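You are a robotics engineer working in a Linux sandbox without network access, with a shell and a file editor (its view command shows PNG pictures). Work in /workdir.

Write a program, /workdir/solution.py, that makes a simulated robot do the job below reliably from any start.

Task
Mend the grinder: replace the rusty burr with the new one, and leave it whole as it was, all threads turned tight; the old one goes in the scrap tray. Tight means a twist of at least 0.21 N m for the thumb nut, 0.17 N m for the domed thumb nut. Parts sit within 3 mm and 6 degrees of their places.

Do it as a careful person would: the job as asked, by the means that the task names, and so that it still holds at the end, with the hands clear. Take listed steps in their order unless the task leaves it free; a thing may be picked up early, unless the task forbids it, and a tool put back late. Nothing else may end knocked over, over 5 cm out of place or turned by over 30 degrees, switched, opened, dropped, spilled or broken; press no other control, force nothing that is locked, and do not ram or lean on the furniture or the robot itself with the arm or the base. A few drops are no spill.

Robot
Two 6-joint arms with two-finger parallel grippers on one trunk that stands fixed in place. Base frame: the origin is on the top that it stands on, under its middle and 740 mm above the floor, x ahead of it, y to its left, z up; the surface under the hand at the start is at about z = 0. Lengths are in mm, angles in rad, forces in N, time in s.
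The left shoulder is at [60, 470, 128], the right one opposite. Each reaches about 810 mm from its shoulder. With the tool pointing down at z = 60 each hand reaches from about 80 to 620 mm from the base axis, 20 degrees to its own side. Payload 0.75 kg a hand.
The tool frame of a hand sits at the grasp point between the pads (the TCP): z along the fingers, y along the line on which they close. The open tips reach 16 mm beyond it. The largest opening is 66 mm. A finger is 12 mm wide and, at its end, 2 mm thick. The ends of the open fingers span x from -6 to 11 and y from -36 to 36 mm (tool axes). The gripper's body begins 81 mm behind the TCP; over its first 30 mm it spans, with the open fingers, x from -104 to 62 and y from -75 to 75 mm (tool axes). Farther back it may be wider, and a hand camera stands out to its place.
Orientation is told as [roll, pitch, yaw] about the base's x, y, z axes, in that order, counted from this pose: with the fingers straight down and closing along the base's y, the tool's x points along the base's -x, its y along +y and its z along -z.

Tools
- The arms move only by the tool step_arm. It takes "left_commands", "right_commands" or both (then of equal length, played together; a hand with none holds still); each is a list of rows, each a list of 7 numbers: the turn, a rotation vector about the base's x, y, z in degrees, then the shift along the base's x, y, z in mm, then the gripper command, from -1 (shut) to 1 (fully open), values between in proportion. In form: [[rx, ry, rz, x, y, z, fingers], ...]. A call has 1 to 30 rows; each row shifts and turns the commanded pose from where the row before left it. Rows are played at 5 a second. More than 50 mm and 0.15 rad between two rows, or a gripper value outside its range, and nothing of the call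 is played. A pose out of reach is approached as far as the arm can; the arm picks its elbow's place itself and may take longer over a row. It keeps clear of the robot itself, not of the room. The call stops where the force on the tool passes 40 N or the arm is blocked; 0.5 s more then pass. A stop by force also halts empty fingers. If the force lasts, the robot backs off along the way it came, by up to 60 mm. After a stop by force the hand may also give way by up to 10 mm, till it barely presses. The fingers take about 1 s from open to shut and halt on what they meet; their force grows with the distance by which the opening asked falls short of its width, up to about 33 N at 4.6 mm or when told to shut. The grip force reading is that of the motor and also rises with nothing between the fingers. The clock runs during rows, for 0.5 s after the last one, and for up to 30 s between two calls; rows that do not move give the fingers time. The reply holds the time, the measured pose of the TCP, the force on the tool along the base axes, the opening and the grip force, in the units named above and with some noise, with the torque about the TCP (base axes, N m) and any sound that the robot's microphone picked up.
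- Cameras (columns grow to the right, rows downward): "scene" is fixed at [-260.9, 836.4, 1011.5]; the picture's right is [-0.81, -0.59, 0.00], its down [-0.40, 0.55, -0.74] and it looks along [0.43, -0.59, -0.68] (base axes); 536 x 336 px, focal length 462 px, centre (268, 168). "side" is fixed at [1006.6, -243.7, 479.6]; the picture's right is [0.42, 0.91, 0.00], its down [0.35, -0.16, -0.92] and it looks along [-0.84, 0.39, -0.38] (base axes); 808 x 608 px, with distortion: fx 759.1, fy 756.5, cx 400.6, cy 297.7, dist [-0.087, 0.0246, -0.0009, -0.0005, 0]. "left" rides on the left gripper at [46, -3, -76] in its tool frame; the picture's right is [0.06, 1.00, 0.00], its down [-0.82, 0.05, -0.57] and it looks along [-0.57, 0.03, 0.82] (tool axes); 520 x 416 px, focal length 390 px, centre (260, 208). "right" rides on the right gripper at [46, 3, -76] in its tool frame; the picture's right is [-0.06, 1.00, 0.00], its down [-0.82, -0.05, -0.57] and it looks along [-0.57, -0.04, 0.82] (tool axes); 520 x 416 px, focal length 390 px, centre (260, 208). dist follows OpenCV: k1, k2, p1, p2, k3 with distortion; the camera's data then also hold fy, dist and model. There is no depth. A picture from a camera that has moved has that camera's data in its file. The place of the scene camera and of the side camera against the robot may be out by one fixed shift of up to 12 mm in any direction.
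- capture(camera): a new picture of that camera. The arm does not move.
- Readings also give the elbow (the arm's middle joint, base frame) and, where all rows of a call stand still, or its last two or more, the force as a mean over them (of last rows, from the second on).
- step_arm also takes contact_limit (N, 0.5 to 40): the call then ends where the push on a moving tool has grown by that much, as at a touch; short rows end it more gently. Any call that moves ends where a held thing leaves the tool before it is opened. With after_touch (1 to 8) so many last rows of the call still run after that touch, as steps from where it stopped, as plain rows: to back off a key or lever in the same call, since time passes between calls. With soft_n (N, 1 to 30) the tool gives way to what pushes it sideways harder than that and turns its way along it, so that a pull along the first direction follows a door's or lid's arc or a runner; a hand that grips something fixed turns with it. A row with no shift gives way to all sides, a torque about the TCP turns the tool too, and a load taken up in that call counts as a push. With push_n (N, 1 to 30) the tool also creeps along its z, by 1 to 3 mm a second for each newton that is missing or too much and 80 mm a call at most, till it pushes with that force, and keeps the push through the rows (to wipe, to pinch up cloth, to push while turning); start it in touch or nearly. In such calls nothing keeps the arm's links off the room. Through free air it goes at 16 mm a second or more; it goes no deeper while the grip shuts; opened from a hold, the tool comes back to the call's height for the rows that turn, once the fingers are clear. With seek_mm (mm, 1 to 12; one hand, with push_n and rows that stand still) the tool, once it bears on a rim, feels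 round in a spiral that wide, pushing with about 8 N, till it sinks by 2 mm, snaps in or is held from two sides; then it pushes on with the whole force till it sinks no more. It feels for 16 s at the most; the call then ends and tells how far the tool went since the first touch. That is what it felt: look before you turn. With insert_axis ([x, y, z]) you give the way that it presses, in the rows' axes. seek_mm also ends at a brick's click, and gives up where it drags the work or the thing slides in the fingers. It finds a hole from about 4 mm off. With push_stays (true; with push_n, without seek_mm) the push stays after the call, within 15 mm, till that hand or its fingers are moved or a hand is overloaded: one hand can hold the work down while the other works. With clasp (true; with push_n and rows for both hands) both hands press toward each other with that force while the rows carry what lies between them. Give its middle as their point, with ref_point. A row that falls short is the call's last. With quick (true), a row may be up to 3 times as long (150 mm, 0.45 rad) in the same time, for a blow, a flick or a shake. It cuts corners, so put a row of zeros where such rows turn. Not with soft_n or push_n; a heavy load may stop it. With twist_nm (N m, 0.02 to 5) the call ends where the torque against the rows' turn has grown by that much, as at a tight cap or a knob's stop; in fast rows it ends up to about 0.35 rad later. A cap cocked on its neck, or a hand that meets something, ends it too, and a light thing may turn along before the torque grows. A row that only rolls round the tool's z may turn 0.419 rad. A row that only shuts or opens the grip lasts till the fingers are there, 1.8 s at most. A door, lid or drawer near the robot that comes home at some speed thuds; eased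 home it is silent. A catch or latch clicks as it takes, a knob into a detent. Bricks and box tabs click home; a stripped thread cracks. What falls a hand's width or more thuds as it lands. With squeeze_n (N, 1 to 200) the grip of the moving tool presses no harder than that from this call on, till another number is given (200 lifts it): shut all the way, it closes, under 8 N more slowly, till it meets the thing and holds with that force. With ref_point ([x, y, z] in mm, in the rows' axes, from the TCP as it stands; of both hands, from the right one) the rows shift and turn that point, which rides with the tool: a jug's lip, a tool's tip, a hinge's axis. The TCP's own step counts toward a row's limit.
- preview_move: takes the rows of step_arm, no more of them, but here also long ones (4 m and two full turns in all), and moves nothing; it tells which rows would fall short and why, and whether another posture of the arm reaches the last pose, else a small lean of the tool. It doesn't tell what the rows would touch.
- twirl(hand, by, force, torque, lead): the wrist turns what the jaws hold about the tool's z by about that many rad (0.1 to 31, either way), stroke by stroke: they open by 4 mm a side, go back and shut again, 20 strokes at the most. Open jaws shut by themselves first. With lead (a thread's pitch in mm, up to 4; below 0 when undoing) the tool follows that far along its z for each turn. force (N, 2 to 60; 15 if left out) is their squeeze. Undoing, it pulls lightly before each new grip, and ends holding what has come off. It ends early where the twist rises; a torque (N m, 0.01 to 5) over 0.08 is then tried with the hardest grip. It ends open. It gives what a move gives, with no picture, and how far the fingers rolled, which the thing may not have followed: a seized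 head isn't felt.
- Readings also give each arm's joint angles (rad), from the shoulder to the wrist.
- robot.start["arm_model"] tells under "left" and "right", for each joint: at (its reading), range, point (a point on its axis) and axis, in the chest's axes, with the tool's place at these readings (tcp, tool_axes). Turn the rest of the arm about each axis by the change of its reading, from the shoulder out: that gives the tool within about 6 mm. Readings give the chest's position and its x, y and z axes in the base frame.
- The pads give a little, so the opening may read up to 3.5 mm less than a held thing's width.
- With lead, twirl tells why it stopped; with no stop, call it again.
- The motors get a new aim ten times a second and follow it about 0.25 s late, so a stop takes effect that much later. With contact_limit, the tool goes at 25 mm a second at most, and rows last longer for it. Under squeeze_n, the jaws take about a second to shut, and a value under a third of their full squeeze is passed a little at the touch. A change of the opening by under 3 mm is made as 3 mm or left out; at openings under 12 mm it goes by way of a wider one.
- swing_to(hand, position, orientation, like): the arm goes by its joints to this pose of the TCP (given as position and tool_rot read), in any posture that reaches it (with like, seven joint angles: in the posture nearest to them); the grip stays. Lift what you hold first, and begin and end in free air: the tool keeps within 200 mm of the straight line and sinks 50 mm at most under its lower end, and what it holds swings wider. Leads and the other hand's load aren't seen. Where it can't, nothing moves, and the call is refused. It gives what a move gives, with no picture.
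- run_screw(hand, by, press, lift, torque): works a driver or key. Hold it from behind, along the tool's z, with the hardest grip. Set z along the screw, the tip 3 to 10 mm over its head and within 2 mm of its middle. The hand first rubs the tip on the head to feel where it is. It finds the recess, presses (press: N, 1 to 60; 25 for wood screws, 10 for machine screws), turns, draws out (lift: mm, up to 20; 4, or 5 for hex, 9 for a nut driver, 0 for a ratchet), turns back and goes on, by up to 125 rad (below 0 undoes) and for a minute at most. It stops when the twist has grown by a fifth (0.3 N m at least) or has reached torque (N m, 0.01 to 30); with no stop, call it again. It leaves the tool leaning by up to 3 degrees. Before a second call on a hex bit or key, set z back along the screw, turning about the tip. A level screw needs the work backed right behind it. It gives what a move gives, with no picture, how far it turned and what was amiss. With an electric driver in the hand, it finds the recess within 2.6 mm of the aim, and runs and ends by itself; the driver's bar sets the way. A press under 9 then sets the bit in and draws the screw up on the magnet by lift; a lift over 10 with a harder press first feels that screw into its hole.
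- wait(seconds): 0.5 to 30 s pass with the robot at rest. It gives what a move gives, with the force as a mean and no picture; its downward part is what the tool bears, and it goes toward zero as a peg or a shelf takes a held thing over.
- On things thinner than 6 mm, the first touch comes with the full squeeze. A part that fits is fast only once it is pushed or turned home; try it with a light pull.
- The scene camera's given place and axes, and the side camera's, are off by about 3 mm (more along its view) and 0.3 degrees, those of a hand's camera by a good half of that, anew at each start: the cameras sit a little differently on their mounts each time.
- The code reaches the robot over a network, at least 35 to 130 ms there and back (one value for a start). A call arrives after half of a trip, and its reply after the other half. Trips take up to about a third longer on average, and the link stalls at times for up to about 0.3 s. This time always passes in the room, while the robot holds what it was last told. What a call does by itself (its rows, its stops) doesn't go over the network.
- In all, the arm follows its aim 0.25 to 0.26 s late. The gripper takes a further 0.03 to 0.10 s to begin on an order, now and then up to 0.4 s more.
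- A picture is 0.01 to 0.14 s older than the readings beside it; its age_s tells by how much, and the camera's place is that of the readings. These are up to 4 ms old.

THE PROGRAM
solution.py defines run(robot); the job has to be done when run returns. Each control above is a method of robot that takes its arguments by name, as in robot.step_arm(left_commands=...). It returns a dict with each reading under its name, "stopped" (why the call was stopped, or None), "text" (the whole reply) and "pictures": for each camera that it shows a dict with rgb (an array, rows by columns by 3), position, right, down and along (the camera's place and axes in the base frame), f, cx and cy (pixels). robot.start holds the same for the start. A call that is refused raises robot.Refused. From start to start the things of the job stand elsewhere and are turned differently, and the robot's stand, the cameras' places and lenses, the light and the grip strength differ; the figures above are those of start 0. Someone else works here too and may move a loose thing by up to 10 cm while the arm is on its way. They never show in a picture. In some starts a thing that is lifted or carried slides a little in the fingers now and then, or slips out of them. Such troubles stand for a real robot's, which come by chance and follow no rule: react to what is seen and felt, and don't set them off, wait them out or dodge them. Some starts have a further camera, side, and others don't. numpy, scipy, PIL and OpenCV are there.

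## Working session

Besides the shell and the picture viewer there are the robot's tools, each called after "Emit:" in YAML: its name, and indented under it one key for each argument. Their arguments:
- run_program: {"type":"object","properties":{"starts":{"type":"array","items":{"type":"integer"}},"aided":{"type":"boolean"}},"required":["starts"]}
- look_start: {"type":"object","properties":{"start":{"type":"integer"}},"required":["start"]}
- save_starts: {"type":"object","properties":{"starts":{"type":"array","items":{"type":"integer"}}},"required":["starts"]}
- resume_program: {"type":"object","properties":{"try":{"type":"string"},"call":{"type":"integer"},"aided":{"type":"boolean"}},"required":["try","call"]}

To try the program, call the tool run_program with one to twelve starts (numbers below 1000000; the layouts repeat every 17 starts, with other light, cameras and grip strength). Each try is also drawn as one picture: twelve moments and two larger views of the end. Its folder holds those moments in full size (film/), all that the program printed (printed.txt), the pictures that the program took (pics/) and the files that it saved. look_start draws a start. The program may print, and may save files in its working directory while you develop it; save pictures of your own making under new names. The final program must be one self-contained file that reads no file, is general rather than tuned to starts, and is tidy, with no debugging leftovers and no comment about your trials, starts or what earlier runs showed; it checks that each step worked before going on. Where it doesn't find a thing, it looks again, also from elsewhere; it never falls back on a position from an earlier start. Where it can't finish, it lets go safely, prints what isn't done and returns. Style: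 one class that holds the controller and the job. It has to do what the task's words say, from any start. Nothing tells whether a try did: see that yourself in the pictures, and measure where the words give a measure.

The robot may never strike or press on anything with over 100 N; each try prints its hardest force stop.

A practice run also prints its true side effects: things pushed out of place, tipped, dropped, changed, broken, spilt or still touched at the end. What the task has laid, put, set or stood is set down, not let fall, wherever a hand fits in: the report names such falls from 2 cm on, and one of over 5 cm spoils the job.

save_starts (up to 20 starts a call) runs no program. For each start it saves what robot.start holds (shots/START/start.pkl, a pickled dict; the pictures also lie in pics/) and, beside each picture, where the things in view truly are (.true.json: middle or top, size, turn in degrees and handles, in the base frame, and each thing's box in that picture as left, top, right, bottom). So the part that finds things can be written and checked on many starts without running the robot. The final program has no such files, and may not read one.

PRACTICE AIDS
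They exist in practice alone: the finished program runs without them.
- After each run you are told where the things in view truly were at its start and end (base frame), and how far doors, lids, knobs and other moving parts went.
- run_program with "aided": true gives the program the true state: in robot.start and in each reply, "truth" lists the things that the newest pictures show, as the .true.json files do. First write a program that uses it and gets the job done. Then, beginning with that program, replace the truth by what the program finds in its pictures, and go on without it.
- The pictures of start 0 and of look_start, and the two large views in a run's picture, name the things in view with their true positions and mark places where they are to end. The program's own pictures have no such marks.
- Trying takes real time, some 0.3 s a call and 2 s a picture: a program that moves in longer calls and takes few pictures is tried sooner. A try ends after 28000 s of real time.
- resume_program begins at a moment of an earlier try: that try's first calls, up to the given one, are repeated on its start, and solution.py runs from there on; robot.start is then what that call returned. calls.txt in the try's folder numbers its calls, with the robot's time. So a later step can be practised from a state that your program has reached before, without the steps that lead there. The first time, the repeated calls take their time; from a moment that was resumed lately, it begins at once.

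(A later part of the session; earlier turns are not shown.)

```bash
cd /workdir; mkdir -p v; python3 -c "
import pickle,cv2,numpy as np
ims=[]
for i in range(17):
    s=pickle.load(open(f'shots/{i}/start.pkl','rb'))
    im=s['pictures']['scene']['rgb'][:,:,::-1].copy()
    im=cv2.resize(im,(536,336))
    cv2.putText(im,str(i),(5,25),0,0.8,(0,255,255),2)
    ims.append(im)
ims.append(ims[0]*0)
cv2.imwrite('v/a.png',np.vstack([np.hstack(ims[r*3:r*3+3]) for r in range(3)]))
cv2.imwrite('v/b.png',np.vstack([np.hstack(ims[r*3:r*3+3]) for r in range(3,6)]))
"
```

```text
(no output)
```

View /workdir/v/a.png

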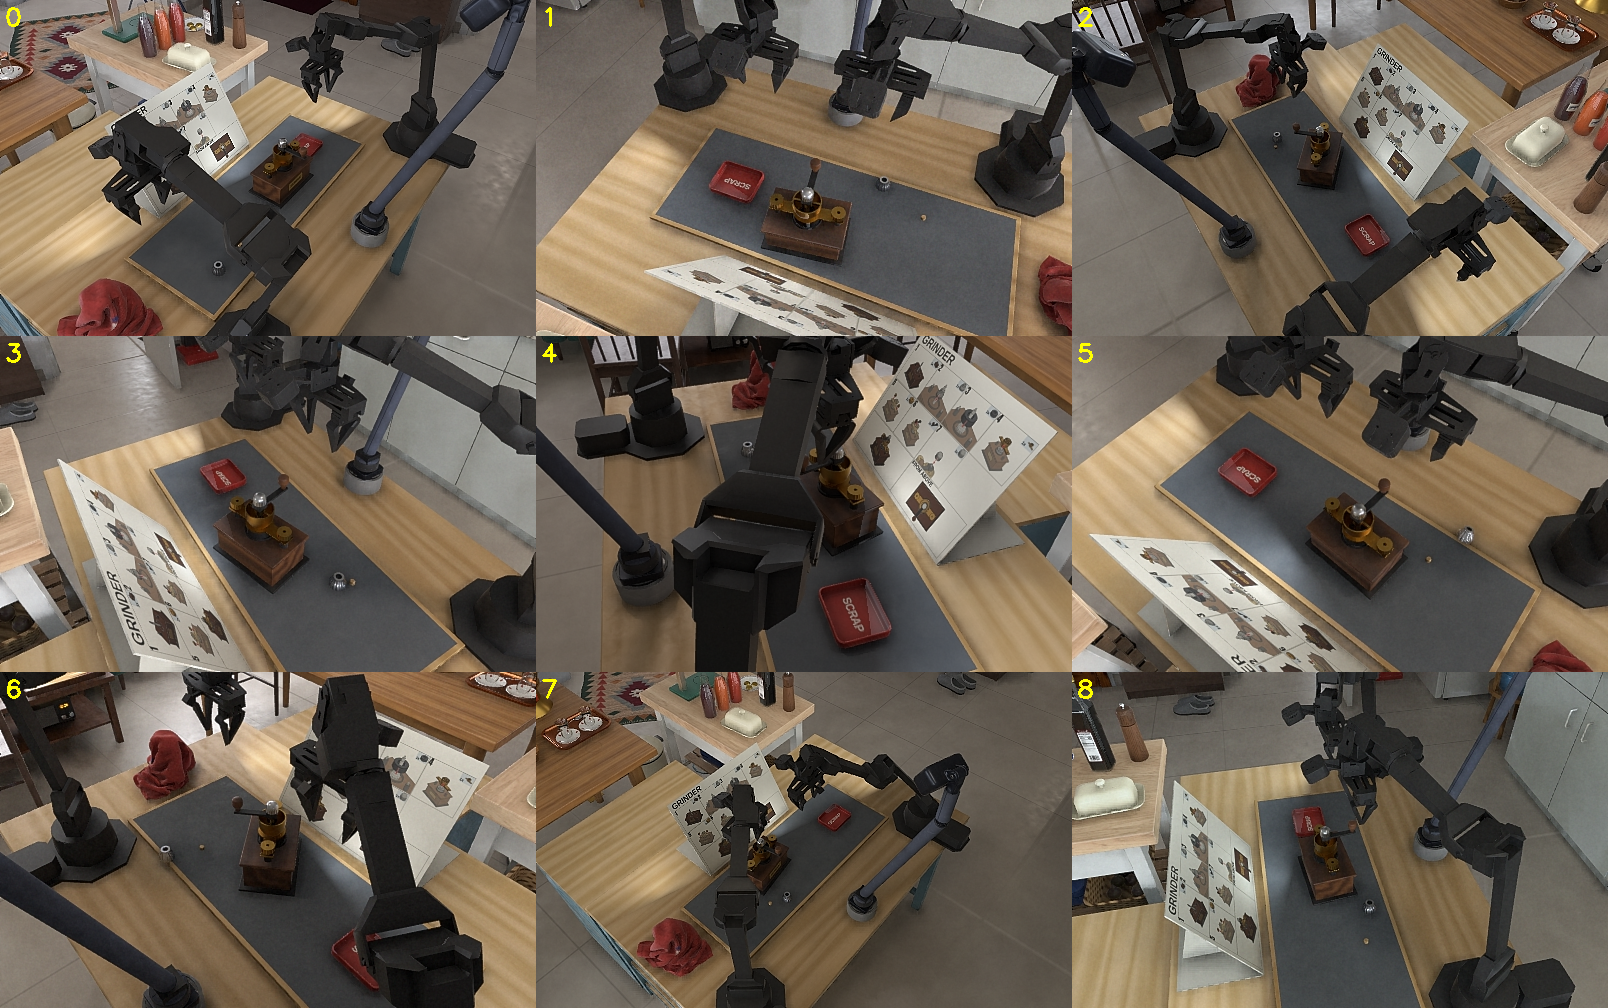

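View /workdir/v/b.png

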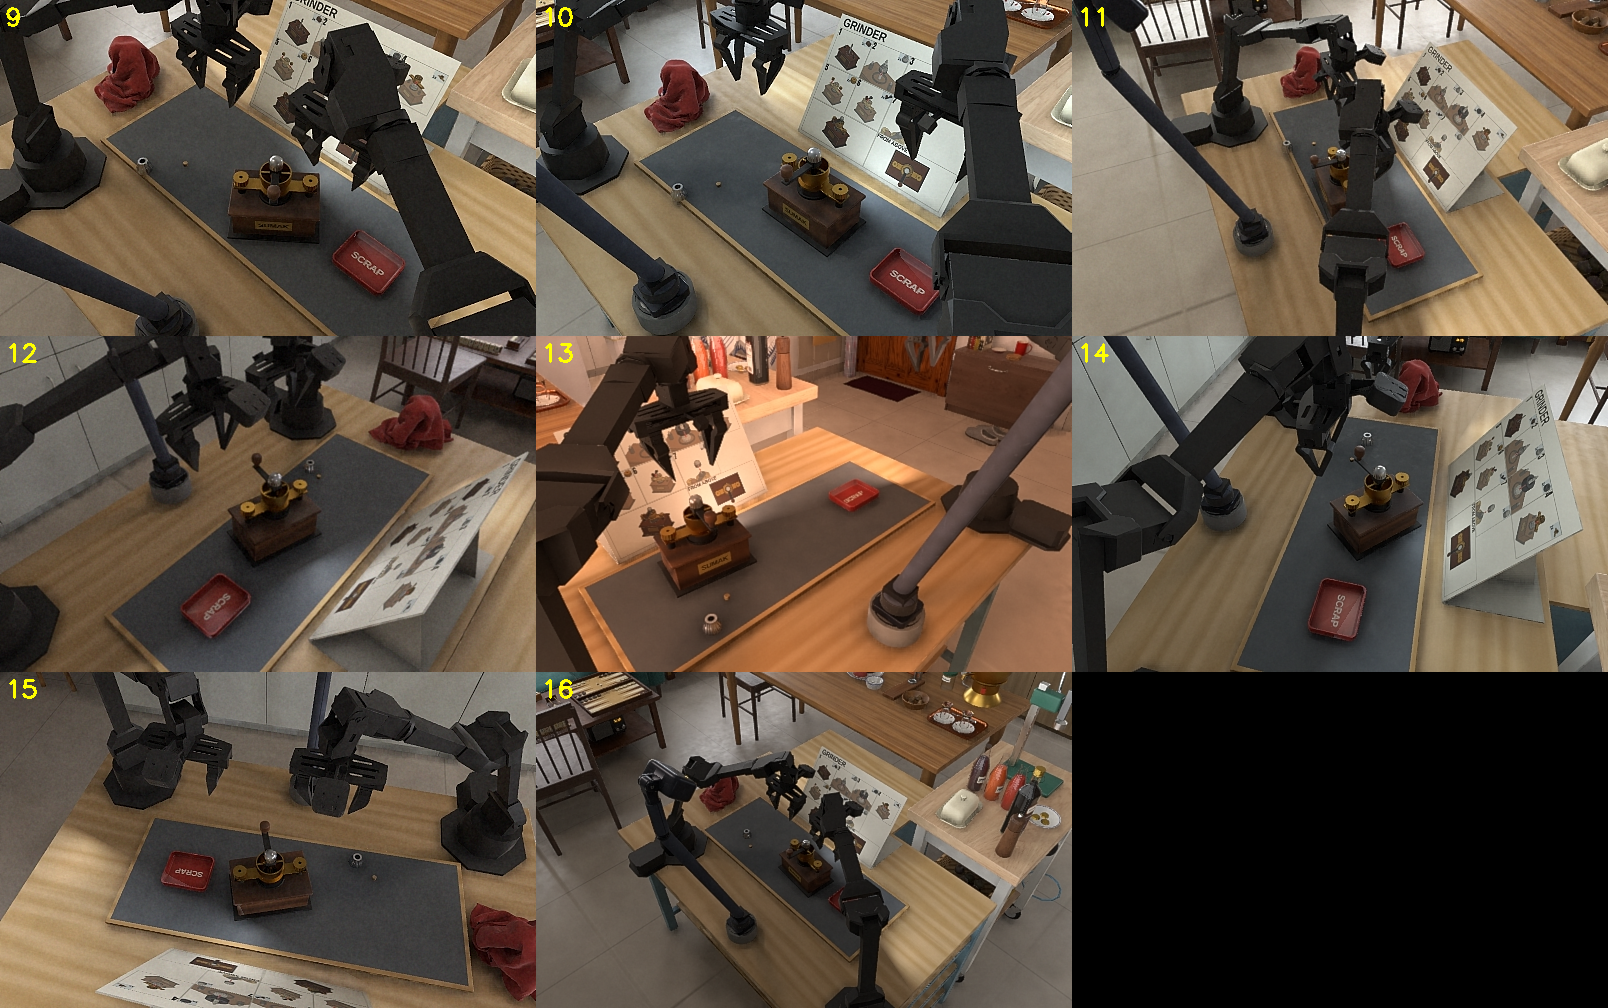

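```bash
cd /workdir; python3 -c "
import pickle,cv2,numpy as np
ims=[]
for i in [1,2,3,5,8,9]:
    s=pickle.load(open(f'shots/{i}/start.pkl','rb'))
    for c in ['left','right']:
        im=s['pictures'][c]['rgb'][:,:,::-1].copy()
        cv2.putText(im,str(i)+c,(5,25),0,0.8,(0,255,255),2)
        ims.append(im)
cv2.imwrite('v/a.png',np.vstack([np.hstack(ims[r*4:r*4+4]) for r in range(3)]))
ims=[]
for i in [1,2,3,5,8,9]:
    s=pickle.load(open(f'shots/{i}/start.pkl','rb'))
    im=s['pictures']['side']['rgb'][:,:,::-1].copy()
    print(im.shape)
    im=cv2.resize(im,(640,480))
    cv2.putText(im,str(i),(5,25),0,0.8,(0,255,255),2)
    ims.append(im)
cv2.imwrite('v/b.png',np.vstack([np.hstack(ims[r*3:r*3+3]) for r in range(2)]))
"
```

```text
(608, 808, 3)
(608, 808, 3)
(608, 808, 3)
(608, 808, 3)
(608, 808, 3)
(608, 808, 3)
```

View /workdir/v/a.png

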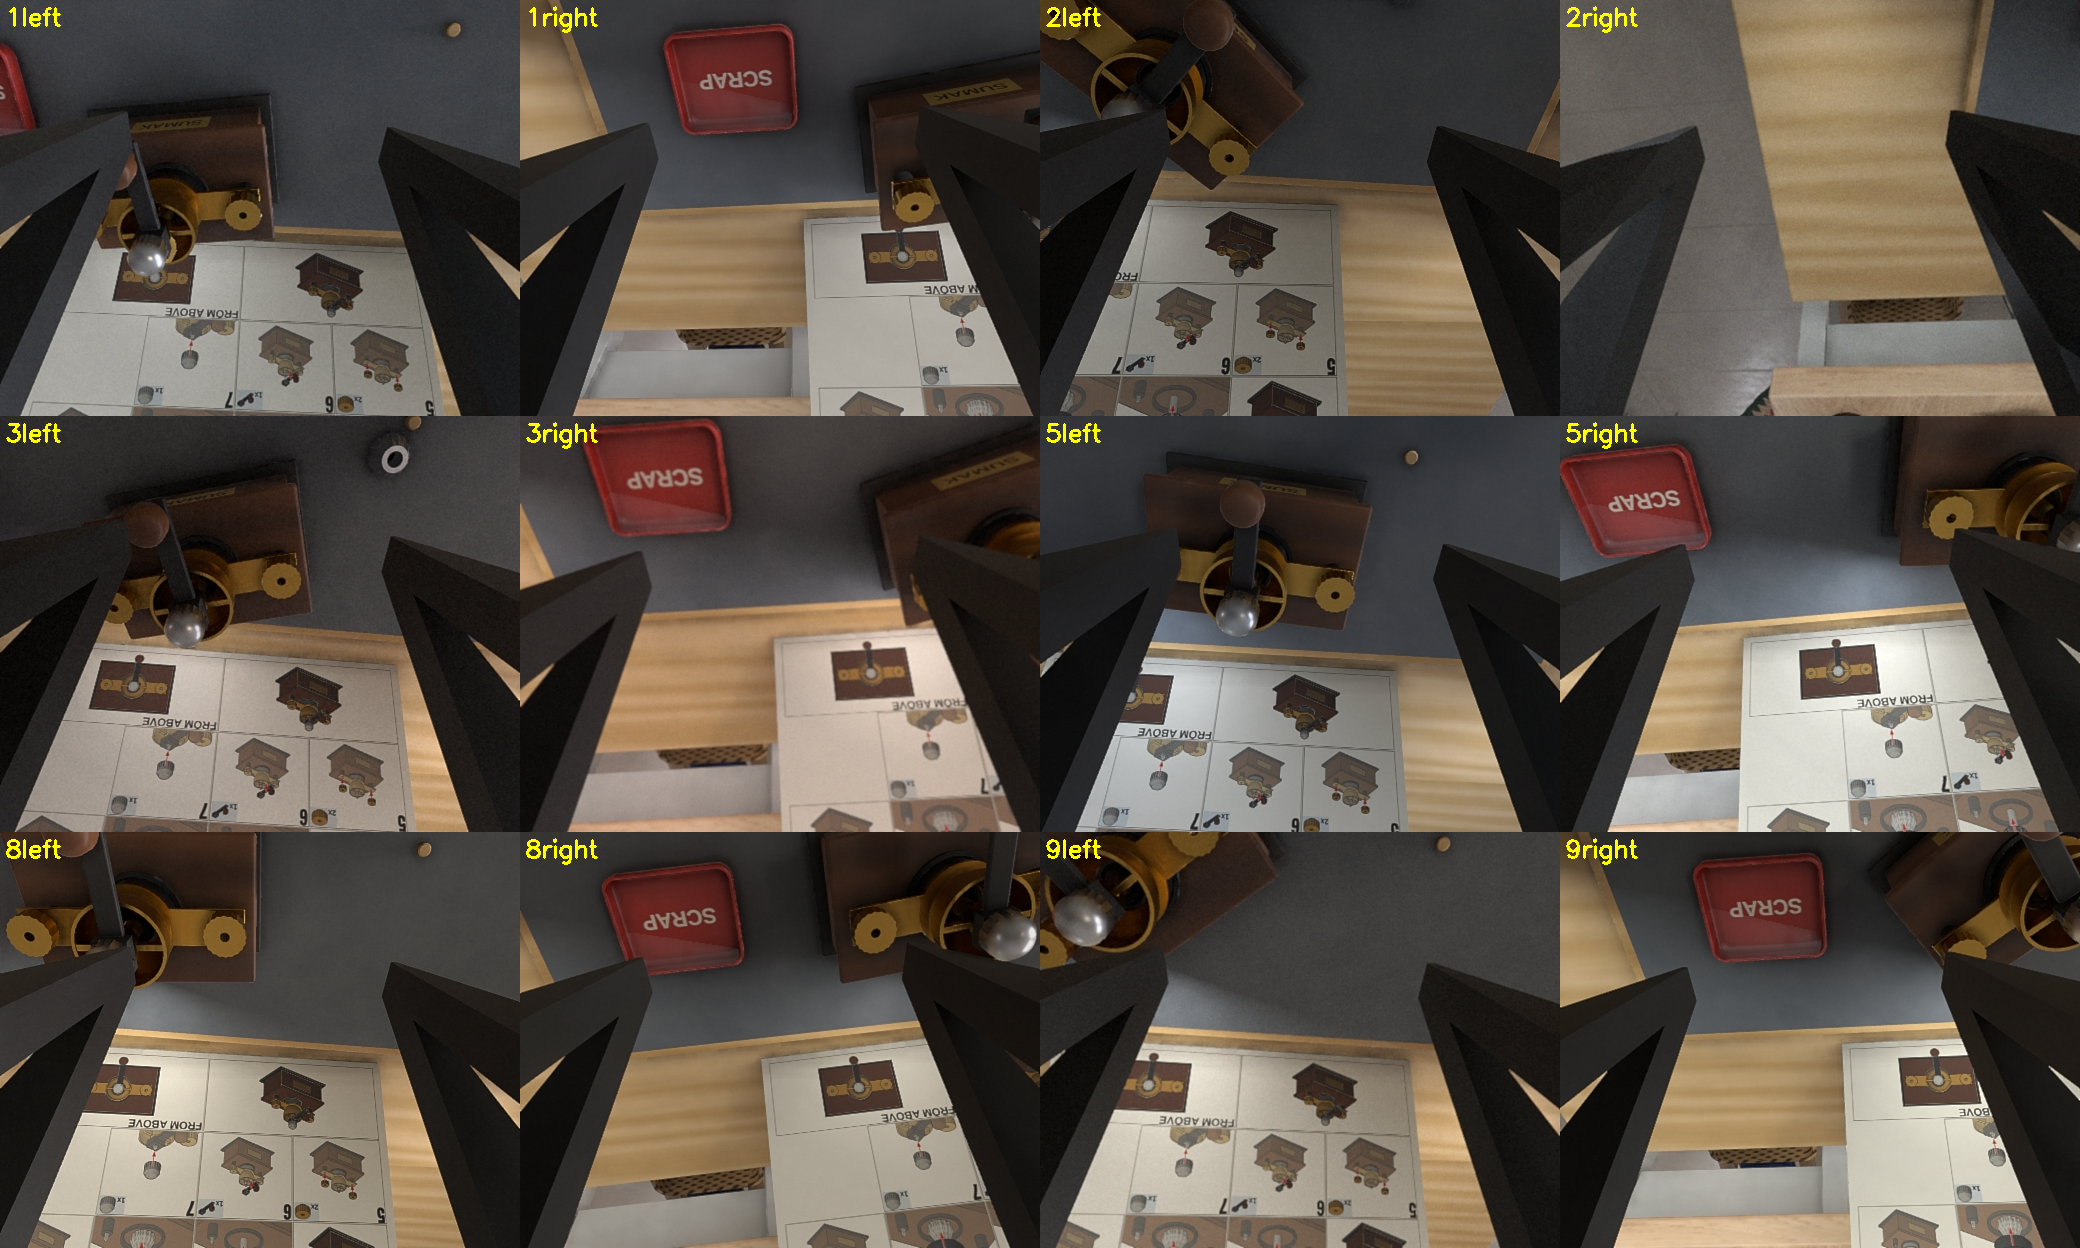

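View /workdir/v/b.png

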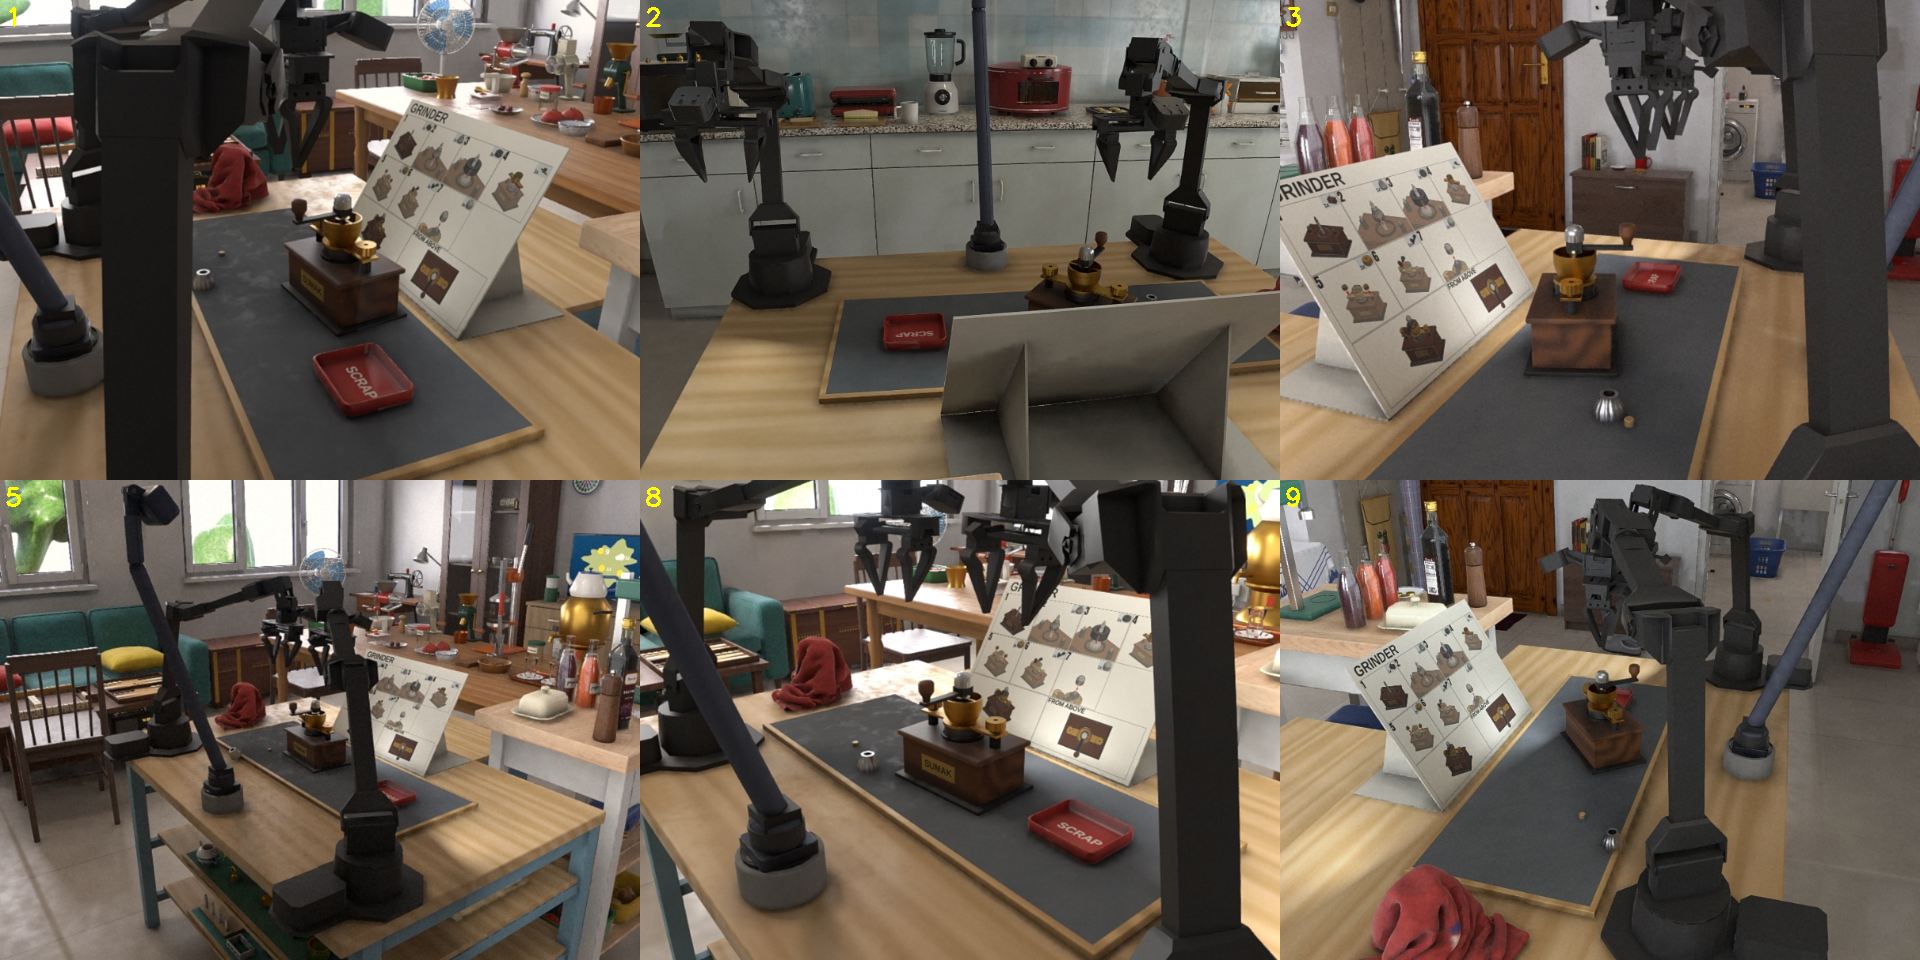

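```bash
cd /workdir; cat > solution.py <<'EOF'
import os, sys, pickle, time
import numpy as np
from scipy.spatial.transform import Rotation as Rot
R0=np.diag([-1.,1,-1])
def rot(rpy): return Rot.from_euler('xyz',rpy).as_matrix()@R0
def run(robot):
    print(os.getcwd(), os.listdir('.'), os.path.exists('/workdir/shots'), __file__ if '__file__' in globals() else None, sys.version)
    print([a for a in dir(robot) if not a.startswith('_')])
    log=[]
    last=[robot.start]
    def pose(h): return np.array(last[0][h+'_position']), rot(last[0][h+'_tool_rot'])
    def move(h,p,rpy,g=1,tag=''):
        p0,Ra=pose(h); Rb=rot(rpy)
        rv=Rot.from_matrix(Rb@Ra.T).as_rotvec(); d=np.array(p)-p0
        n=int(max(1,np.ceil(np.linalg.norm(d)/30),np.ceil(np.linalg.norm(rv)/0.1)))
        rows=[list(np.degrees(rv)/n)+list(d/n)+[g]]*n
        r=robot.step_arm(**{h+'_commands':[[float(x) for x in a] for a in rows]})
        last[0]=r
        print(tag,'goal',p,rpy,'got',r[h+'_position'],r[h+'_tool_rot'],r['stopped'],list(r.get('pictures',{})), r['clock'])
        return r
    def cap(c):
        r=robot.capture(camera=c); log.append(r); return r
    r=move('right',[260,-300,330],[0,0,0]); print(r['text'])
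    r=move('left',[330,100,330],[0,-0.3,0])
    r=cap('left'); print(r['text']); print(r.keys())
    r=move('left',[450,200,280],[0,-0.3,0]); cap('left')
    r=move('left',[450,20,280],[0,-0.3,0]); cap('left')
    r=move('left',[340,92,280],[0,0,0]); cap('left')
    r=move('left',[340,92,280],[0,0,0]); cap('left')
    r=move('left',[340,92,220],[0,0,0]); cap('left')
    r=move('left',[340,92,220],[0,0,0]); cap('left')
    for i in range(3):
        r=robot.step_arm(left_commands=[[0,0,0,0,0,0,1]]); print(r['left_position'],r['left_tool_rot'],r['left_force'])
    for ax in range(3):
      for s in (1,1,1,1,1,-1,-1,-1,-1,-1):
        row=[0,0,0,0,0,0,1]; row[3+ax]=s
        r=robot.step_arm(left_commands=[row]); print(ax,s,r['left_position'],r['left_tool_rot'],r['left_force'],r['clock'])
    last[0]=r
    r=move('left',[320,200,220],[0,0,-1.57]); cap('left')
    r=move('left',[335,230,160],[0.5,0,-1.57]); cap('left')
    pickle.dump(log,open('log.pkl','wb'))
EOF
```

```text
(no output)
```

Emit:
run_program:
  starts: [5]
  aided: true

```text
start 5: the program ran to its end; ended at 44 s after 52 calls; force stops 0; side effects: none; picture: runs/002_start5/film.png
truly, at the start (base frame, mm): spice grinder body middle [340.0, 92.0, 92.0], turned -95.0 degrees; new burr middle [167.0, 252.0, 19.0], turned -166.0 degrees; grinding ring middle [340.0, 92.0, 100.0], turned -95.0 degrees; grinder hopper middle [340.0, 92.0, 130.0], turned -95.0 degrees; grinder crank middle [305.0, 95.0, 172.0], turned -95.0 degrees; thumb nut middle [345.0, 156.0, 122.0], turned -95.0 degrees; thumb nut middle [335.0, 28.0, 122.0], turned -95.0 degrees; domed thumb nut middle [340.0, 92.0, 176.0], turned -93.0 degrees; rusty burr middle [340.0, 92.0, 103.0], turned -95.0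 degrees; sumac scrap top [335.0, -220.0, 16.0], turned -90.0 degrees; grey work board middle [335.0, 30.0, 10.0], turned -90.0 degrees; scrap tray middle [335.0, -220.0, 22.0], turned -90.0 degrees; leaflet middle [605.0, 45.0, 133.0], turned -90.0 degrees
truly, at the end (base frame, mm): spice grinder body middle [340.0, 92.0, 92.0], turned -95.0 degrees; new burr middle [167.0, 252.0, 19.0], turned -166.0 degrees; grinding ring middle [340.0, 92.0, 100.0], turned -95.0 degrees; grinder hopper middle [340.0, 92.0, 130.0], turned -95.0 degrees; grinder crank middle [305.0, 95.0, 172.0], turned -95.0 degrees; thumb nut middle [345.0, 156.0, 122.0], turned -95.0 degrees; thumb nut middle [335.0, 28.0, 122.0], turned -95.0 degrees; domed thumb nut middle [340.0, 92.0, 176.0], turned -93.0 degrees; rusty burr middle [340.0, 92.0, 103.0], turned -95.0 degrees; sumac scrap top [335.0, -220.0, 16.0], turned -90.0 degrees; grey work board middle [335.0, 30.0, 10.0], turned -90.0 degrees; scrap tray middle [335.0, -220.0, 22.0], turned -90.0 degrees; leaflet middle [605.0, 45.0, 133.0], turned -90.0 degrees; red t-shirt middle [361.0, 558.0, 38.0], its own corners (two of the hem, then the upper outer ends) [[361.0, 484.0, 1.0], [347.0, 557.0, 1.0], [454.0, 611.0, 1.0], [276.0, 508.0, 1.0]], the middle of its top edge [370.0, 637.0, 7.0], 19% lying open
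.014, -0.007, -0.004] [-4.6, 6.0, -4.8]
[337.5, 95.0, 226.0] [-0.014, -0.007, -0.004] [-4.9, 4.9, -4.5]
0 1 [338.3, 95.4, 226.3] [-0.016, -0.009, -0.004] [-7.3, 8.6, -7.2] 14.8
0 1 [339.1, 95.4, 227.4] [-0.017, -0.009, -0.003] [-7.9, 9.6, -7.7] 15.6
0 1 [339.2, 95.4, 227.6] [-0.017, -0.01, -0.003] [-5.9, 7.3, -5.3] 16.4
0 1 [340.5, 95.5, 229.6] [-0.021, -0.012, -0.003] [-9.4, 10.8, -7.7] 17.2
0 1 [341.3, 95.3, 231.0] [-0.024, -0.016, -0.005] [-9.7, 12.4, -7.9] 18.0
0 -1 [341.4, 95.3, 231.1] [-0.024, -0.016, -0.004] [-9.4, 11.3, -6.8] 18.8
0 -1 [341.4, 95.3, 231.3] [-0.024, -0.016, -0.004] [-7.8, 10.9, -6.5] 19.6
0 -1 [341.0, 94.8, 231.3] [-0.024, -0.016, -0.005] [0.2, 1.4, 1.9] 20.4
0 -1 [341.1, 94.8, 231.0] [-0.024, -0.016, -0.005] [4.3, -6.0, 6.1] 21.2
0 -1 [340.6, 94.5, 230.8] [-0.024, -0.016, -0.007] [1.8, -1.7, 1.8] 22.0
1 1 [339.9, 94.4, 229.4] [-0.021, -0.014, -0.007] [4.5, -7.8, 6.4] 22.8
1 1 [339.6, 94.7, 227.9] [-0.019, -0.012, -0.007] [6.2, -8.3, 7.1] 23.6
1 1 [339.2, 95.5, 226.1] [-0.014, -0.009, -0.007] [7.1, -10.0, 6.3] 24.4
1 1 [338.7, 96.2, 224.4] [-0.012, -0.005, -0.007] [8.2, -11.6, 5.3] 25.2
1 1 [339.3, 96.9, 223.6] [-0.011, -0.005, -0.004] [7.8, -11.2, 5.0] 26.0
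1 -1 [339.3, 97.0, 223.6] [-0.011, -0.005, -0.004] [-0.5, -0.2, -2.9] 26.8
1 -1 [339.3, 97.0, 223.8] [-0.011, -0.005, -0.004] [0.3, -0.4, -2.0] 27.6
1 -1 [339.4, 96.9, 224.0] [-0.011, -0.005, -0.004] [-2.9, 3.6, -4.5] 28.4
1 -1 [338.9, 96.6, 224.1] [-0.011, -0.005, -0.005] [-3.3, 5.5, -5.5] 29.2
1 -1 [339.1, 95.9, 225.6] [-0.014, -0.009, -0.005] [-6.0, 8.7, -7.2] 29.9
2 1 [339.1, 95.8, 225.9] [-0.014, -0.009, -0.005] [-6.6, 8.8, -7.0] 30.7
2 1 [339.0, 95.5, 228.4] [-0.016, -0.01, -0.007] [-6.7, 9.8, -7.6] 31.5
2 1 [338.7, 95.7, 228.9] [-0.016, -0.008, -0.007] [-6.1, 9.7, -7.1] 32.3
2 1 [338.6, 95.5, 230.9] [-0.017, -0.01, -0.007] [-7.6, 10.8, -7.9] 33.1
2 1 [338.7, 95.4, 232.9] [-0.019, -0.012, -0.007] [-8.3, 11.5, -6.9] 33.9
2 -1 [338.7, 95.3, 233.1] [-0.019, -0.012, -0.007] [0.5, -0.7, 0.7] 34.7
2 -1 [338.7, 95.3, 233.0] [-0.019, -0.012, -0.007] [0.5, -0.5, 1.7] 35.5
2 -1 [339.1, 94.5, 232.9] [-0.021, -0.014, -0.007] [3.9, -4.3, 5.3] 36.3
2 -1 [339.3, 94.1, 232.7] [-0.024, -0.015, -0.007] [2.9, -3.9, 5.1] 37.1
2 -1 [339.5, 94.0, 231.1] [-0.023, -0.015, -0.007] [5.5, -6.3, 5.4] 37.9
 goal [320, 200, 220] [0, 0, -1.57] got [320.0, 197.1, 214.2] [-0.037, 0.014, -1.56] None [] 41.6
 goal [335, 230, 160] [0.5, 0, -1.57] got [333.9, 232.3, 163.3] [0.497, 0.003, -1.587] None [] 43.5
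```

```bash
cd /workdir; ls runs/*; ls runs/002_start5/pics; head -70 runs/002_start5/printed.txt | cut -c1-400; head -20 runs/002_start5/calls.txt
```

```text
calls.txt
film
film.png
log.pkl
pics
printed.txt
solution.py
000_left.json
000_left.png
000_right.json
000_right.png
000_scene.json
000_scene.png
000_side.json
000_side.png
003_left.json
003_left.png
006_left.json
006_left.png
008_left.json
008_left.png
010_left.json
010_left.png
012_left.json
012_left.png
014_left.json
014_left.png
017_left.json
017_left.png
057_left.json
057_left.png
059_left.json
059_left.png
/workdir/runs/002_start5 ['.link', 'solution.py', 'printed.txt', 'pics'] True solution.py 3.13.15 (main, Aug  5 2026, 12:25:43) [GCC 15.3.0]
['Refused', 'start']
 goal [260, -300, 330] [0, 0, 0] got [262.8, -297.2, 332.9] [0.002, 0.005, -0.002] None [] 2.4
clock: 2.4
left_position: [260.2, 129.4, 302.7]
left_tool_rot: [0.012, 0.005, -0.002]
left_force: [-0.1, 1.7, -0.2]
left_wrist_torque: [-0.13, 0.01, -0.04]
left_grip_width: 66.0
left_gripper_force: 0.1
left_joint angles: [1.04, 0.176, 0.0, 1.089, -0.002, 1.888, 1.037]
left_elbow: [116.0, 374.1, 412.9]
right_position: [262.8, -297.2, 332.9]
right_tool_rot: [0.002, 0.005, -0.002]
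right_force: [5.9, 6.0, 5.6]
right_wrist_torque: [0.15, -0.2, -0.05]
right_grip_width: 66.0
right_gripper_force: 0.0
right_joint angles: [0.702, -0.248, 0.0, 1.482, 0.005, 1.911, 0.703]
right_elbow: [48.0, -480.0, 433.1]
right joints allow a turn about the tool's z of: [2.269, -3.665]
chest position: [0.0, 0.2, 128.0]
chest axes: [[1.0, 0.0, 0.0], [0.0, 1.0, 0.0], [0.0, 0.0, 1.0]]
 goal [330, 100, 330] [0, -0.3, 0] got [327.9, 103.5, 330.6] [-0.003, -0.29, 0.002] None [] 3.8
taken
dict_keys(['stopped', 'text', 'taken', 'truth', 'pictures'])
 goal [450, 200, 280] [0, -0.3, 0] got [452.7, 193.6, 274.2] [0.005, -0.299, -0.007] None [] 5.7
 goal [450, 20, 280] [0, -0.3, 0] got [450.6, 97.6, 284.7] [-0.005, -0.309, -0.009] None [] 7.2
 goal [340, 92, 280] [0, 0, 0] got [346.1, 86.5, 263.8] [0.019, 0.003, 0.011] None [] 8.7
 goal [340, 92, 280] [0, 0, 0] got [338.1, 92.1, 276.9] [0.016, 0.012, 0.007] None [] 9.6
 goal [340, 92, 220] [0, 0, 0] got [336.1, 94.6, 226.0] [-0.007, -0.002, -0.005] None [] 10.7
 goal [340, 92, 220] [0, 0, 0] got [336.8, 95.0, 225.2] [-0.012, -0.005, -0.005] None [] 11.6
[337.0, 95.0, 225.4] [-0.012, -0.007, -0.005] [-6.1, 6.3, -5.5]
[337.1, 94.9, 225.7] [-0.014, -0.007, -0.004] [-4.6, 6.0, -4.8]
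[337.5, 95.0, 226.0] [-0.014, -0.007, -0.004] [-4.9, 4.9, -4.5]
0 1 [338.3, 95.4, 226.3] [-0.016, -0.009, -0.004] [-7.3, 8.6, -7.2] 14.8
0 1 [339.1, 95.4, 227.4] [-0.017, -0.009, -0.003] [-7.9, 9.6, -7.7] 15.6
0 1 [339.2, 95.4, 227.6] [-0.017, -0.01, -0.003] [-5.9, 7.3, -5.3] 16.4
0 1 [340.5, 95.5, 229.6] [-0.021, -0.012, -0.003] [-9.4, 10.8, -7.7] 17.2
0 1 [341.3, 95.3, 231.0] [-0.024, -0.016, -0.005] [-9.7, 12.4, -7.9] 18.0
0 -1 [341.4, 95.3, 231.1] [-0.024, -0.016, -0.004] [-9.4, 11.3, -6.8] 18.8
0 -1 [341.4, 95.3, 231.3] [-0.024, -0.016, -0.004] [-7.8, 10.9, -6.5] 19.6
0 -1 [341.0, 94.8, 231.3] [-0.024, -0.016, -0.005] [0.2, 1.4, 1.9] 20.4
0 -1 [341.1, 94.8, 231.0] [-0.024, -0.016, -0.005] [4.3, -6.0, 6.1] 21.2
0 -1 [340.6, 94.5, 230.8] [-0.024, -0.016, -0.007] [1.8, -1.7, 1.8] 22.0
1 1 [339.9, 94.4, 229.4] [-0.021, -0.014, -0.007] [4.5, -7.8, 6.4] 22.8
1 1 [339.6, 94.7, 227.9] [-0.019, -0.012, -0.007] [6.2, -8.3, 7.1] 23.6
1 1 [339.2, 95.5, 226.1] [-0.014, -0.009, -0.007] [7.1, -10.0, 6.3] 24.4
1 1 [338.7, 96.2, 224.4] [-0.012, -0.005, -0.007] [8.2, -11.6, 5.3] 25.2
1 1 [339.3, 96.9, 223.6] [-0.011, -0.005, -0.004] [7.8, -11.2, 5.0] 26.0
1 -1 [339.3, 97.0, 223.6] [-0.011, -0.005, -0.004] [-0.5, -0.2, -2.9] 26.8
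1 -1 [339.3, 97.0, 223.8] [-0.011, -0.005, -0.004] [0.3, -0.4, -2.0] 27.6
1 -1 [339.4, 96.9, 224.0] [-0.011, -0.005, -0.004] [-2.9, 3.6, -4.5] 28.4
1 -1 [338.9, 96.6, 224.1] [-0.011, -0.005, -0.005] [-3.3, 5.5, -5.5] 29.2
1 -1 [339.1, 95.9, 225.6] [-0.014, -0.009, -0.005] [-6.0, 8.7, -7.2] 29.9
2 1 [339.1, 95.8, 225.9] [-0.014, -0.009, -0.005] [-6.6, 8.8, -7.0] 30.7
2 1 [339.0, 95.5, 228.4] [-0.016, -0.01, -0.007] [-6.7, 9.8, -7.6] 31.5
2 1 [338.7, 95.7, 228.9] [-0.016, -0.008, -0.007] [-6.1, 9.7, -7.1] 32.3
2 1 [338.6, 95.5, 230.9] [-0.017, -0.01, -0.007] [-7.6, 10.8, -7.9] 33.1
2 1 [338.7, 95.4, 232.9] [-0.019, -0.012, -0.007] [-8.3, 11.5, -6.9] 33.9
2 -1 [338.7, 95.3, 233.1] [-0.019, -0.012, -0.007] [0.5, -0.7, 0.7] 34.7
2 -1 [338.7, 95.3, 233.0] [-0.019, -0.012, -0.007] [0.5, -0.5, 1.7] 35.5
2 -1 [339.1, 94.5, 232.9] [-0.021, -0.014, -0.007] [3.9, -4.3, 5.3] 36.3
2 -1 [339.3, 94.1, 232.7] [-0.024, -0.015, -0.007] [2.9, -3.9, 5.1] 37.1
2 -1 [339.5, 94.0, 231.1] [-0.023, -0.015, -0.007] [5.5, -6.3, 5.4] 37.9
 goal [320, 200, 220] [0, 0, -1.57] got [320.0, 197.1, 214.2] [-0.037, 0.014, -1.56] None [] 41.6
 goal [335, 230, 160] [0.5, 0, -1.57] got [333.9, 232.3, 163.3] [0.497, 0.003, -1.587] None [] 43.5
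1 2.4 s step_arm
2 3.8 s step_arm
3 3.9 s capture
4 5.7 s step_arm
5 5.8 s capture
6 7.2 s step_arm
7 7.3 s capture
8 8.7 s step_arm
9 8.8 s capture
10 9.6 s step_arm
11 9.7 s capture
12 10.7 s step_arm
13 10.8 s capture
14 11.6 s step_arm
15 11.6 s capture
16 12.4 s step_arm
17 13.2 s step_arm
18 14.0 s step_arm
19 14.8 s step_arm
20 15.6 s step_arm
```

```bash
cd /workdir; cat > mont.py <<'EOF'
import sys,cv2,numpy as np,glob,os
def mont(files,out,cols=3,scale=1.0,rot=False,gamma=1.0):
    ims=[]
    for f in files:
        im=cv2.imread(f)
        if gamma!=1: im=(255*(im/255.)**gamma).astype(np.uint8)
        if rot: im=cv2.rotate(im,cv2.ROTATE_180)
        im=cv2.resize(im,(int(520*scale),int(416*scale)),interpolation=cv2.INTER_CUBIC if scale>1 else cv2.INTER_AREA)
        cv2.putText(im,os.path.basename(f)[:-4],(5,18),0,0.55,(0,255,255),1)
        ims.append(im)
    while len(ims)%cols: ims.append(ims[0]*0)
    cv2.imwrite(out,np.vstack([np.hstack(ims[r:r+cols]) for r in range(0,len(ims),cols)]))
if __name__=='__main__':
    import argparse
    a=argparse.ArgumentParser(); a.add_argument('files',nargs='+'); a.add_argument('-o',default='v/a.png'); a.add_argument('-c',type=int,default=3); a.add_argument('-s',type=float,default=1); a.add_argument('-r',action='store_true'); a.add_argument('-g',type=float,default=1)
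    a=a.parse_args(); mont(a.files,a.o,a.c,a.s,a.r,a.g)
EOF
python3 mont.py runs/002_start5/pics/0{03,06,08,14,57,59}_left.png -r -s 1.3 -g 0.7; grep -c . runs/002_start5/calls.txt
```

```text
52
```

View /workdir/v/a.png

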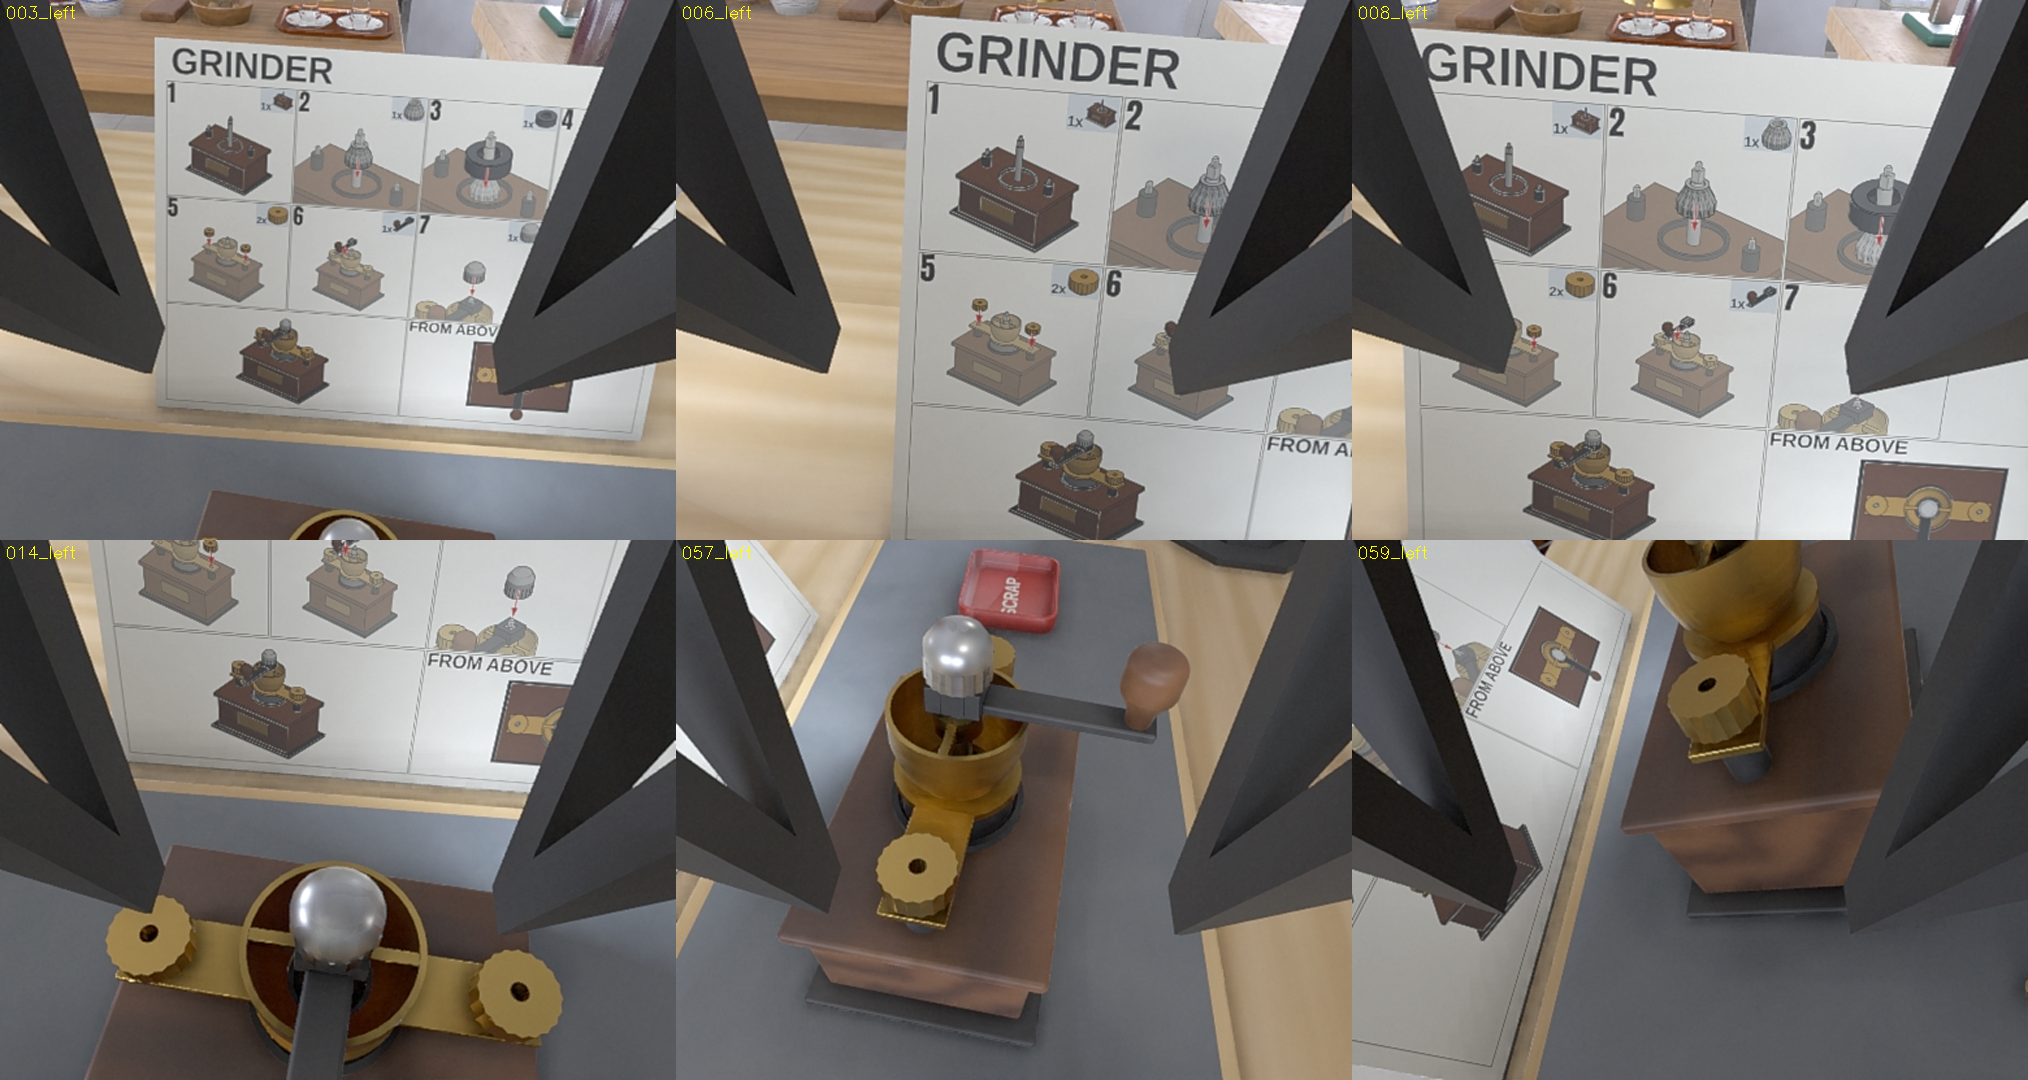

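```bash
cd /workdir; mkdir -p dev; cat > dev/kin.py <<'EOF'
import numpy as np
from scipy.spatial.transform import Rotation as Rot
R0=np.diag([-1.,1,-1])
def rot(rpy): return Rot.from_euler('xyz',rpy).as_matrix()@R0
def rpy(R): return Rot.from_matrix(R@R0).as_euler('xyz')
def rv(v): return Rot.from_rotvec(v).as_matrix()
def lg(R): return Rot.from_matrix(R).as_rotvec()
def T(R,p):
    M=np.eye(4); M[:3,:3]=R; M[:3,3]=p; return M
IDX=[0,1,3,4,5,6]
class Kin:
    def __init__(s,start,h):
        m=start['arm_model'][h]; c=np.array([0,0,128.])
        s.at=np.array(m['at'])[IDX]; s.rng=np.array(m['range'])[IDX]
        s.pt=np.array(m['point'])[IDX]+c; s.ax=np.array(m['axis'])[IDX]; s.ax/=np.linalg.norm(s.ax,axis=1)[:,None]
        U,_,V=np.linalg.svd(np.array(m['tool_axes']).T)
        s.T0=T(U@V,np.array(m['tcp'])+c)
    def fk(s,q,jac=False):
        M=np.eye(4); A=[];P=[]
        for i in range(6):
            A.append(M[:3,:3]@s.ax[i]); P.append(M[:3,:3]@s.pt[i]+M[:3,3])
            R=rv(s.ax[i]*(q[i]-s.at[i])); M=M@T(R,s.pt[i]-R@s.pt[i])
        M=M@s.T0
        if not jac: return M
        A=np.array(A);P=np.array(P)
        return M,np.vstack([np.cross(A,M[:3,3]-P).T,A.T])
    def ik(s,G,q):
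        q=np.array(q,float); W=np.array([1,1,1,200,200,200.])
        for _ in range(60):
            M,J=s.fk(q,True); e=np.r_[G[:3,3]-M[:3,3],lg(G[:3,:3]@M[:3,:3].T)]*W
            if np.linalg.norm(e)<1e-3: break
            J=J*W[:,None]; d=np.linalg.solve(J.T@J+4*np.eye(6),J.T@e)
            q=np.clip(q+d*min(1,0.3/np.abs(d).max()),s.rng[:,0],s.rng[:,1])
        return q,np.linalg.norm(e)
def pose(r,h): return T(rot(r[h+'_tool_rot']),r[h+'_position'])
def joints(r,h): return np.array(r[h+'_joint angles'])[IDX]
EOF
cat > solution.py <<'EOF'
import os, sys, pickle, time
sys.path.insert(0,'/workdir/dev')
from kin import *
np.set_printoptions(precision=1,suppress=True,linewidth=200)
def run(robot):
    log=[]; shots=[]
    last=[robot.start]
    K={h:Kin(robot.start,h) for h in ('left','right')}
    cmd={h:pose(robot.start,h) for h in K}
    def step(h,G,g=1,v=30,still=0,n=None,tag=''):
        C=cmd[h]; w=lg(G[:3,:3]@C[:3,:3].T); d=G[:3,3]-C[:3,3]
        n=n or int(max(1,np.ceil(np.linalg.norm(d)/v),np.ceil(np.linalg.norm(w)/0.12)))
        rows=[list(np.degrees(w)/n)+list(d/n)+[g]]*n+[[0,0,0,0,0,0,g]]*still
        r=robot.step_arm(**{h+'_commands':[[float(x) for x in a] for a in rows]})
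        cmd[h]=G.copy(); last[0]=r
        M,J=K[h].fk(joints(r,h),True)
        qc,e=K[h].ik(G,joints(r,h)); qm,_=K[h].ik(pose(r,h),joints(r,h))
        tau=J.T@np.r_[np.array(r[h+'_force'])/1000,r[h+'_wrist_torque']]
        print(tag,h,G[:3,3],'err',pose(r,h)[:3,3]-G[:3,3],'dq',(qc-qm)*1000,'tau*10',tau*10,'%.1f'%e,r['stopped'])
        log.append((h,G,qc,qm,tau,r))
        return r
    def cap(c):
        r=robot.capture(camera=c); shots.append((c,last[0],r)); return r
    step('right',T(rot([0,0,0]),[260,-300,330]))
    h='left'
    g=np.array([340,92.])
    step(h,T(rot([0,0,-0.8]),[300,200,260]))
    for i in range(4): step(h,cmd[h],tag='hold')
    robot.wait(seconds=5); step(h,cmd[h],tag='hold5')
    for j in range(6):
        q,_=K[h].ik(cmd[h],joints(last[0],h))
        for s in [1]*5+[-1]*9+[1]*4:
            q[j]+=s*(0.004 if j<3 else 0.008)
            step(h,K[h].fk(q),tag='j%d %d'%(j,s))
    for yaw in (-1.5,-0.75,0,0.75,1.5):
        for z,back in ((270,0),(225,20)):
            R=rot([0,0,yaw]); 
            p=np.r_[g,z]+R[:,0]*(20+back)+np.array([-0.6,0.8,0])*(35 if z>250 else 0)
            step(h,T(R,p),tag='view'); step(h,cmd[h],tag='hold'); cap(h)
    pickle.dump((robot.start,log,shots),open('log.pkl','wb'))
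EOF
```

```text
(no output)
```

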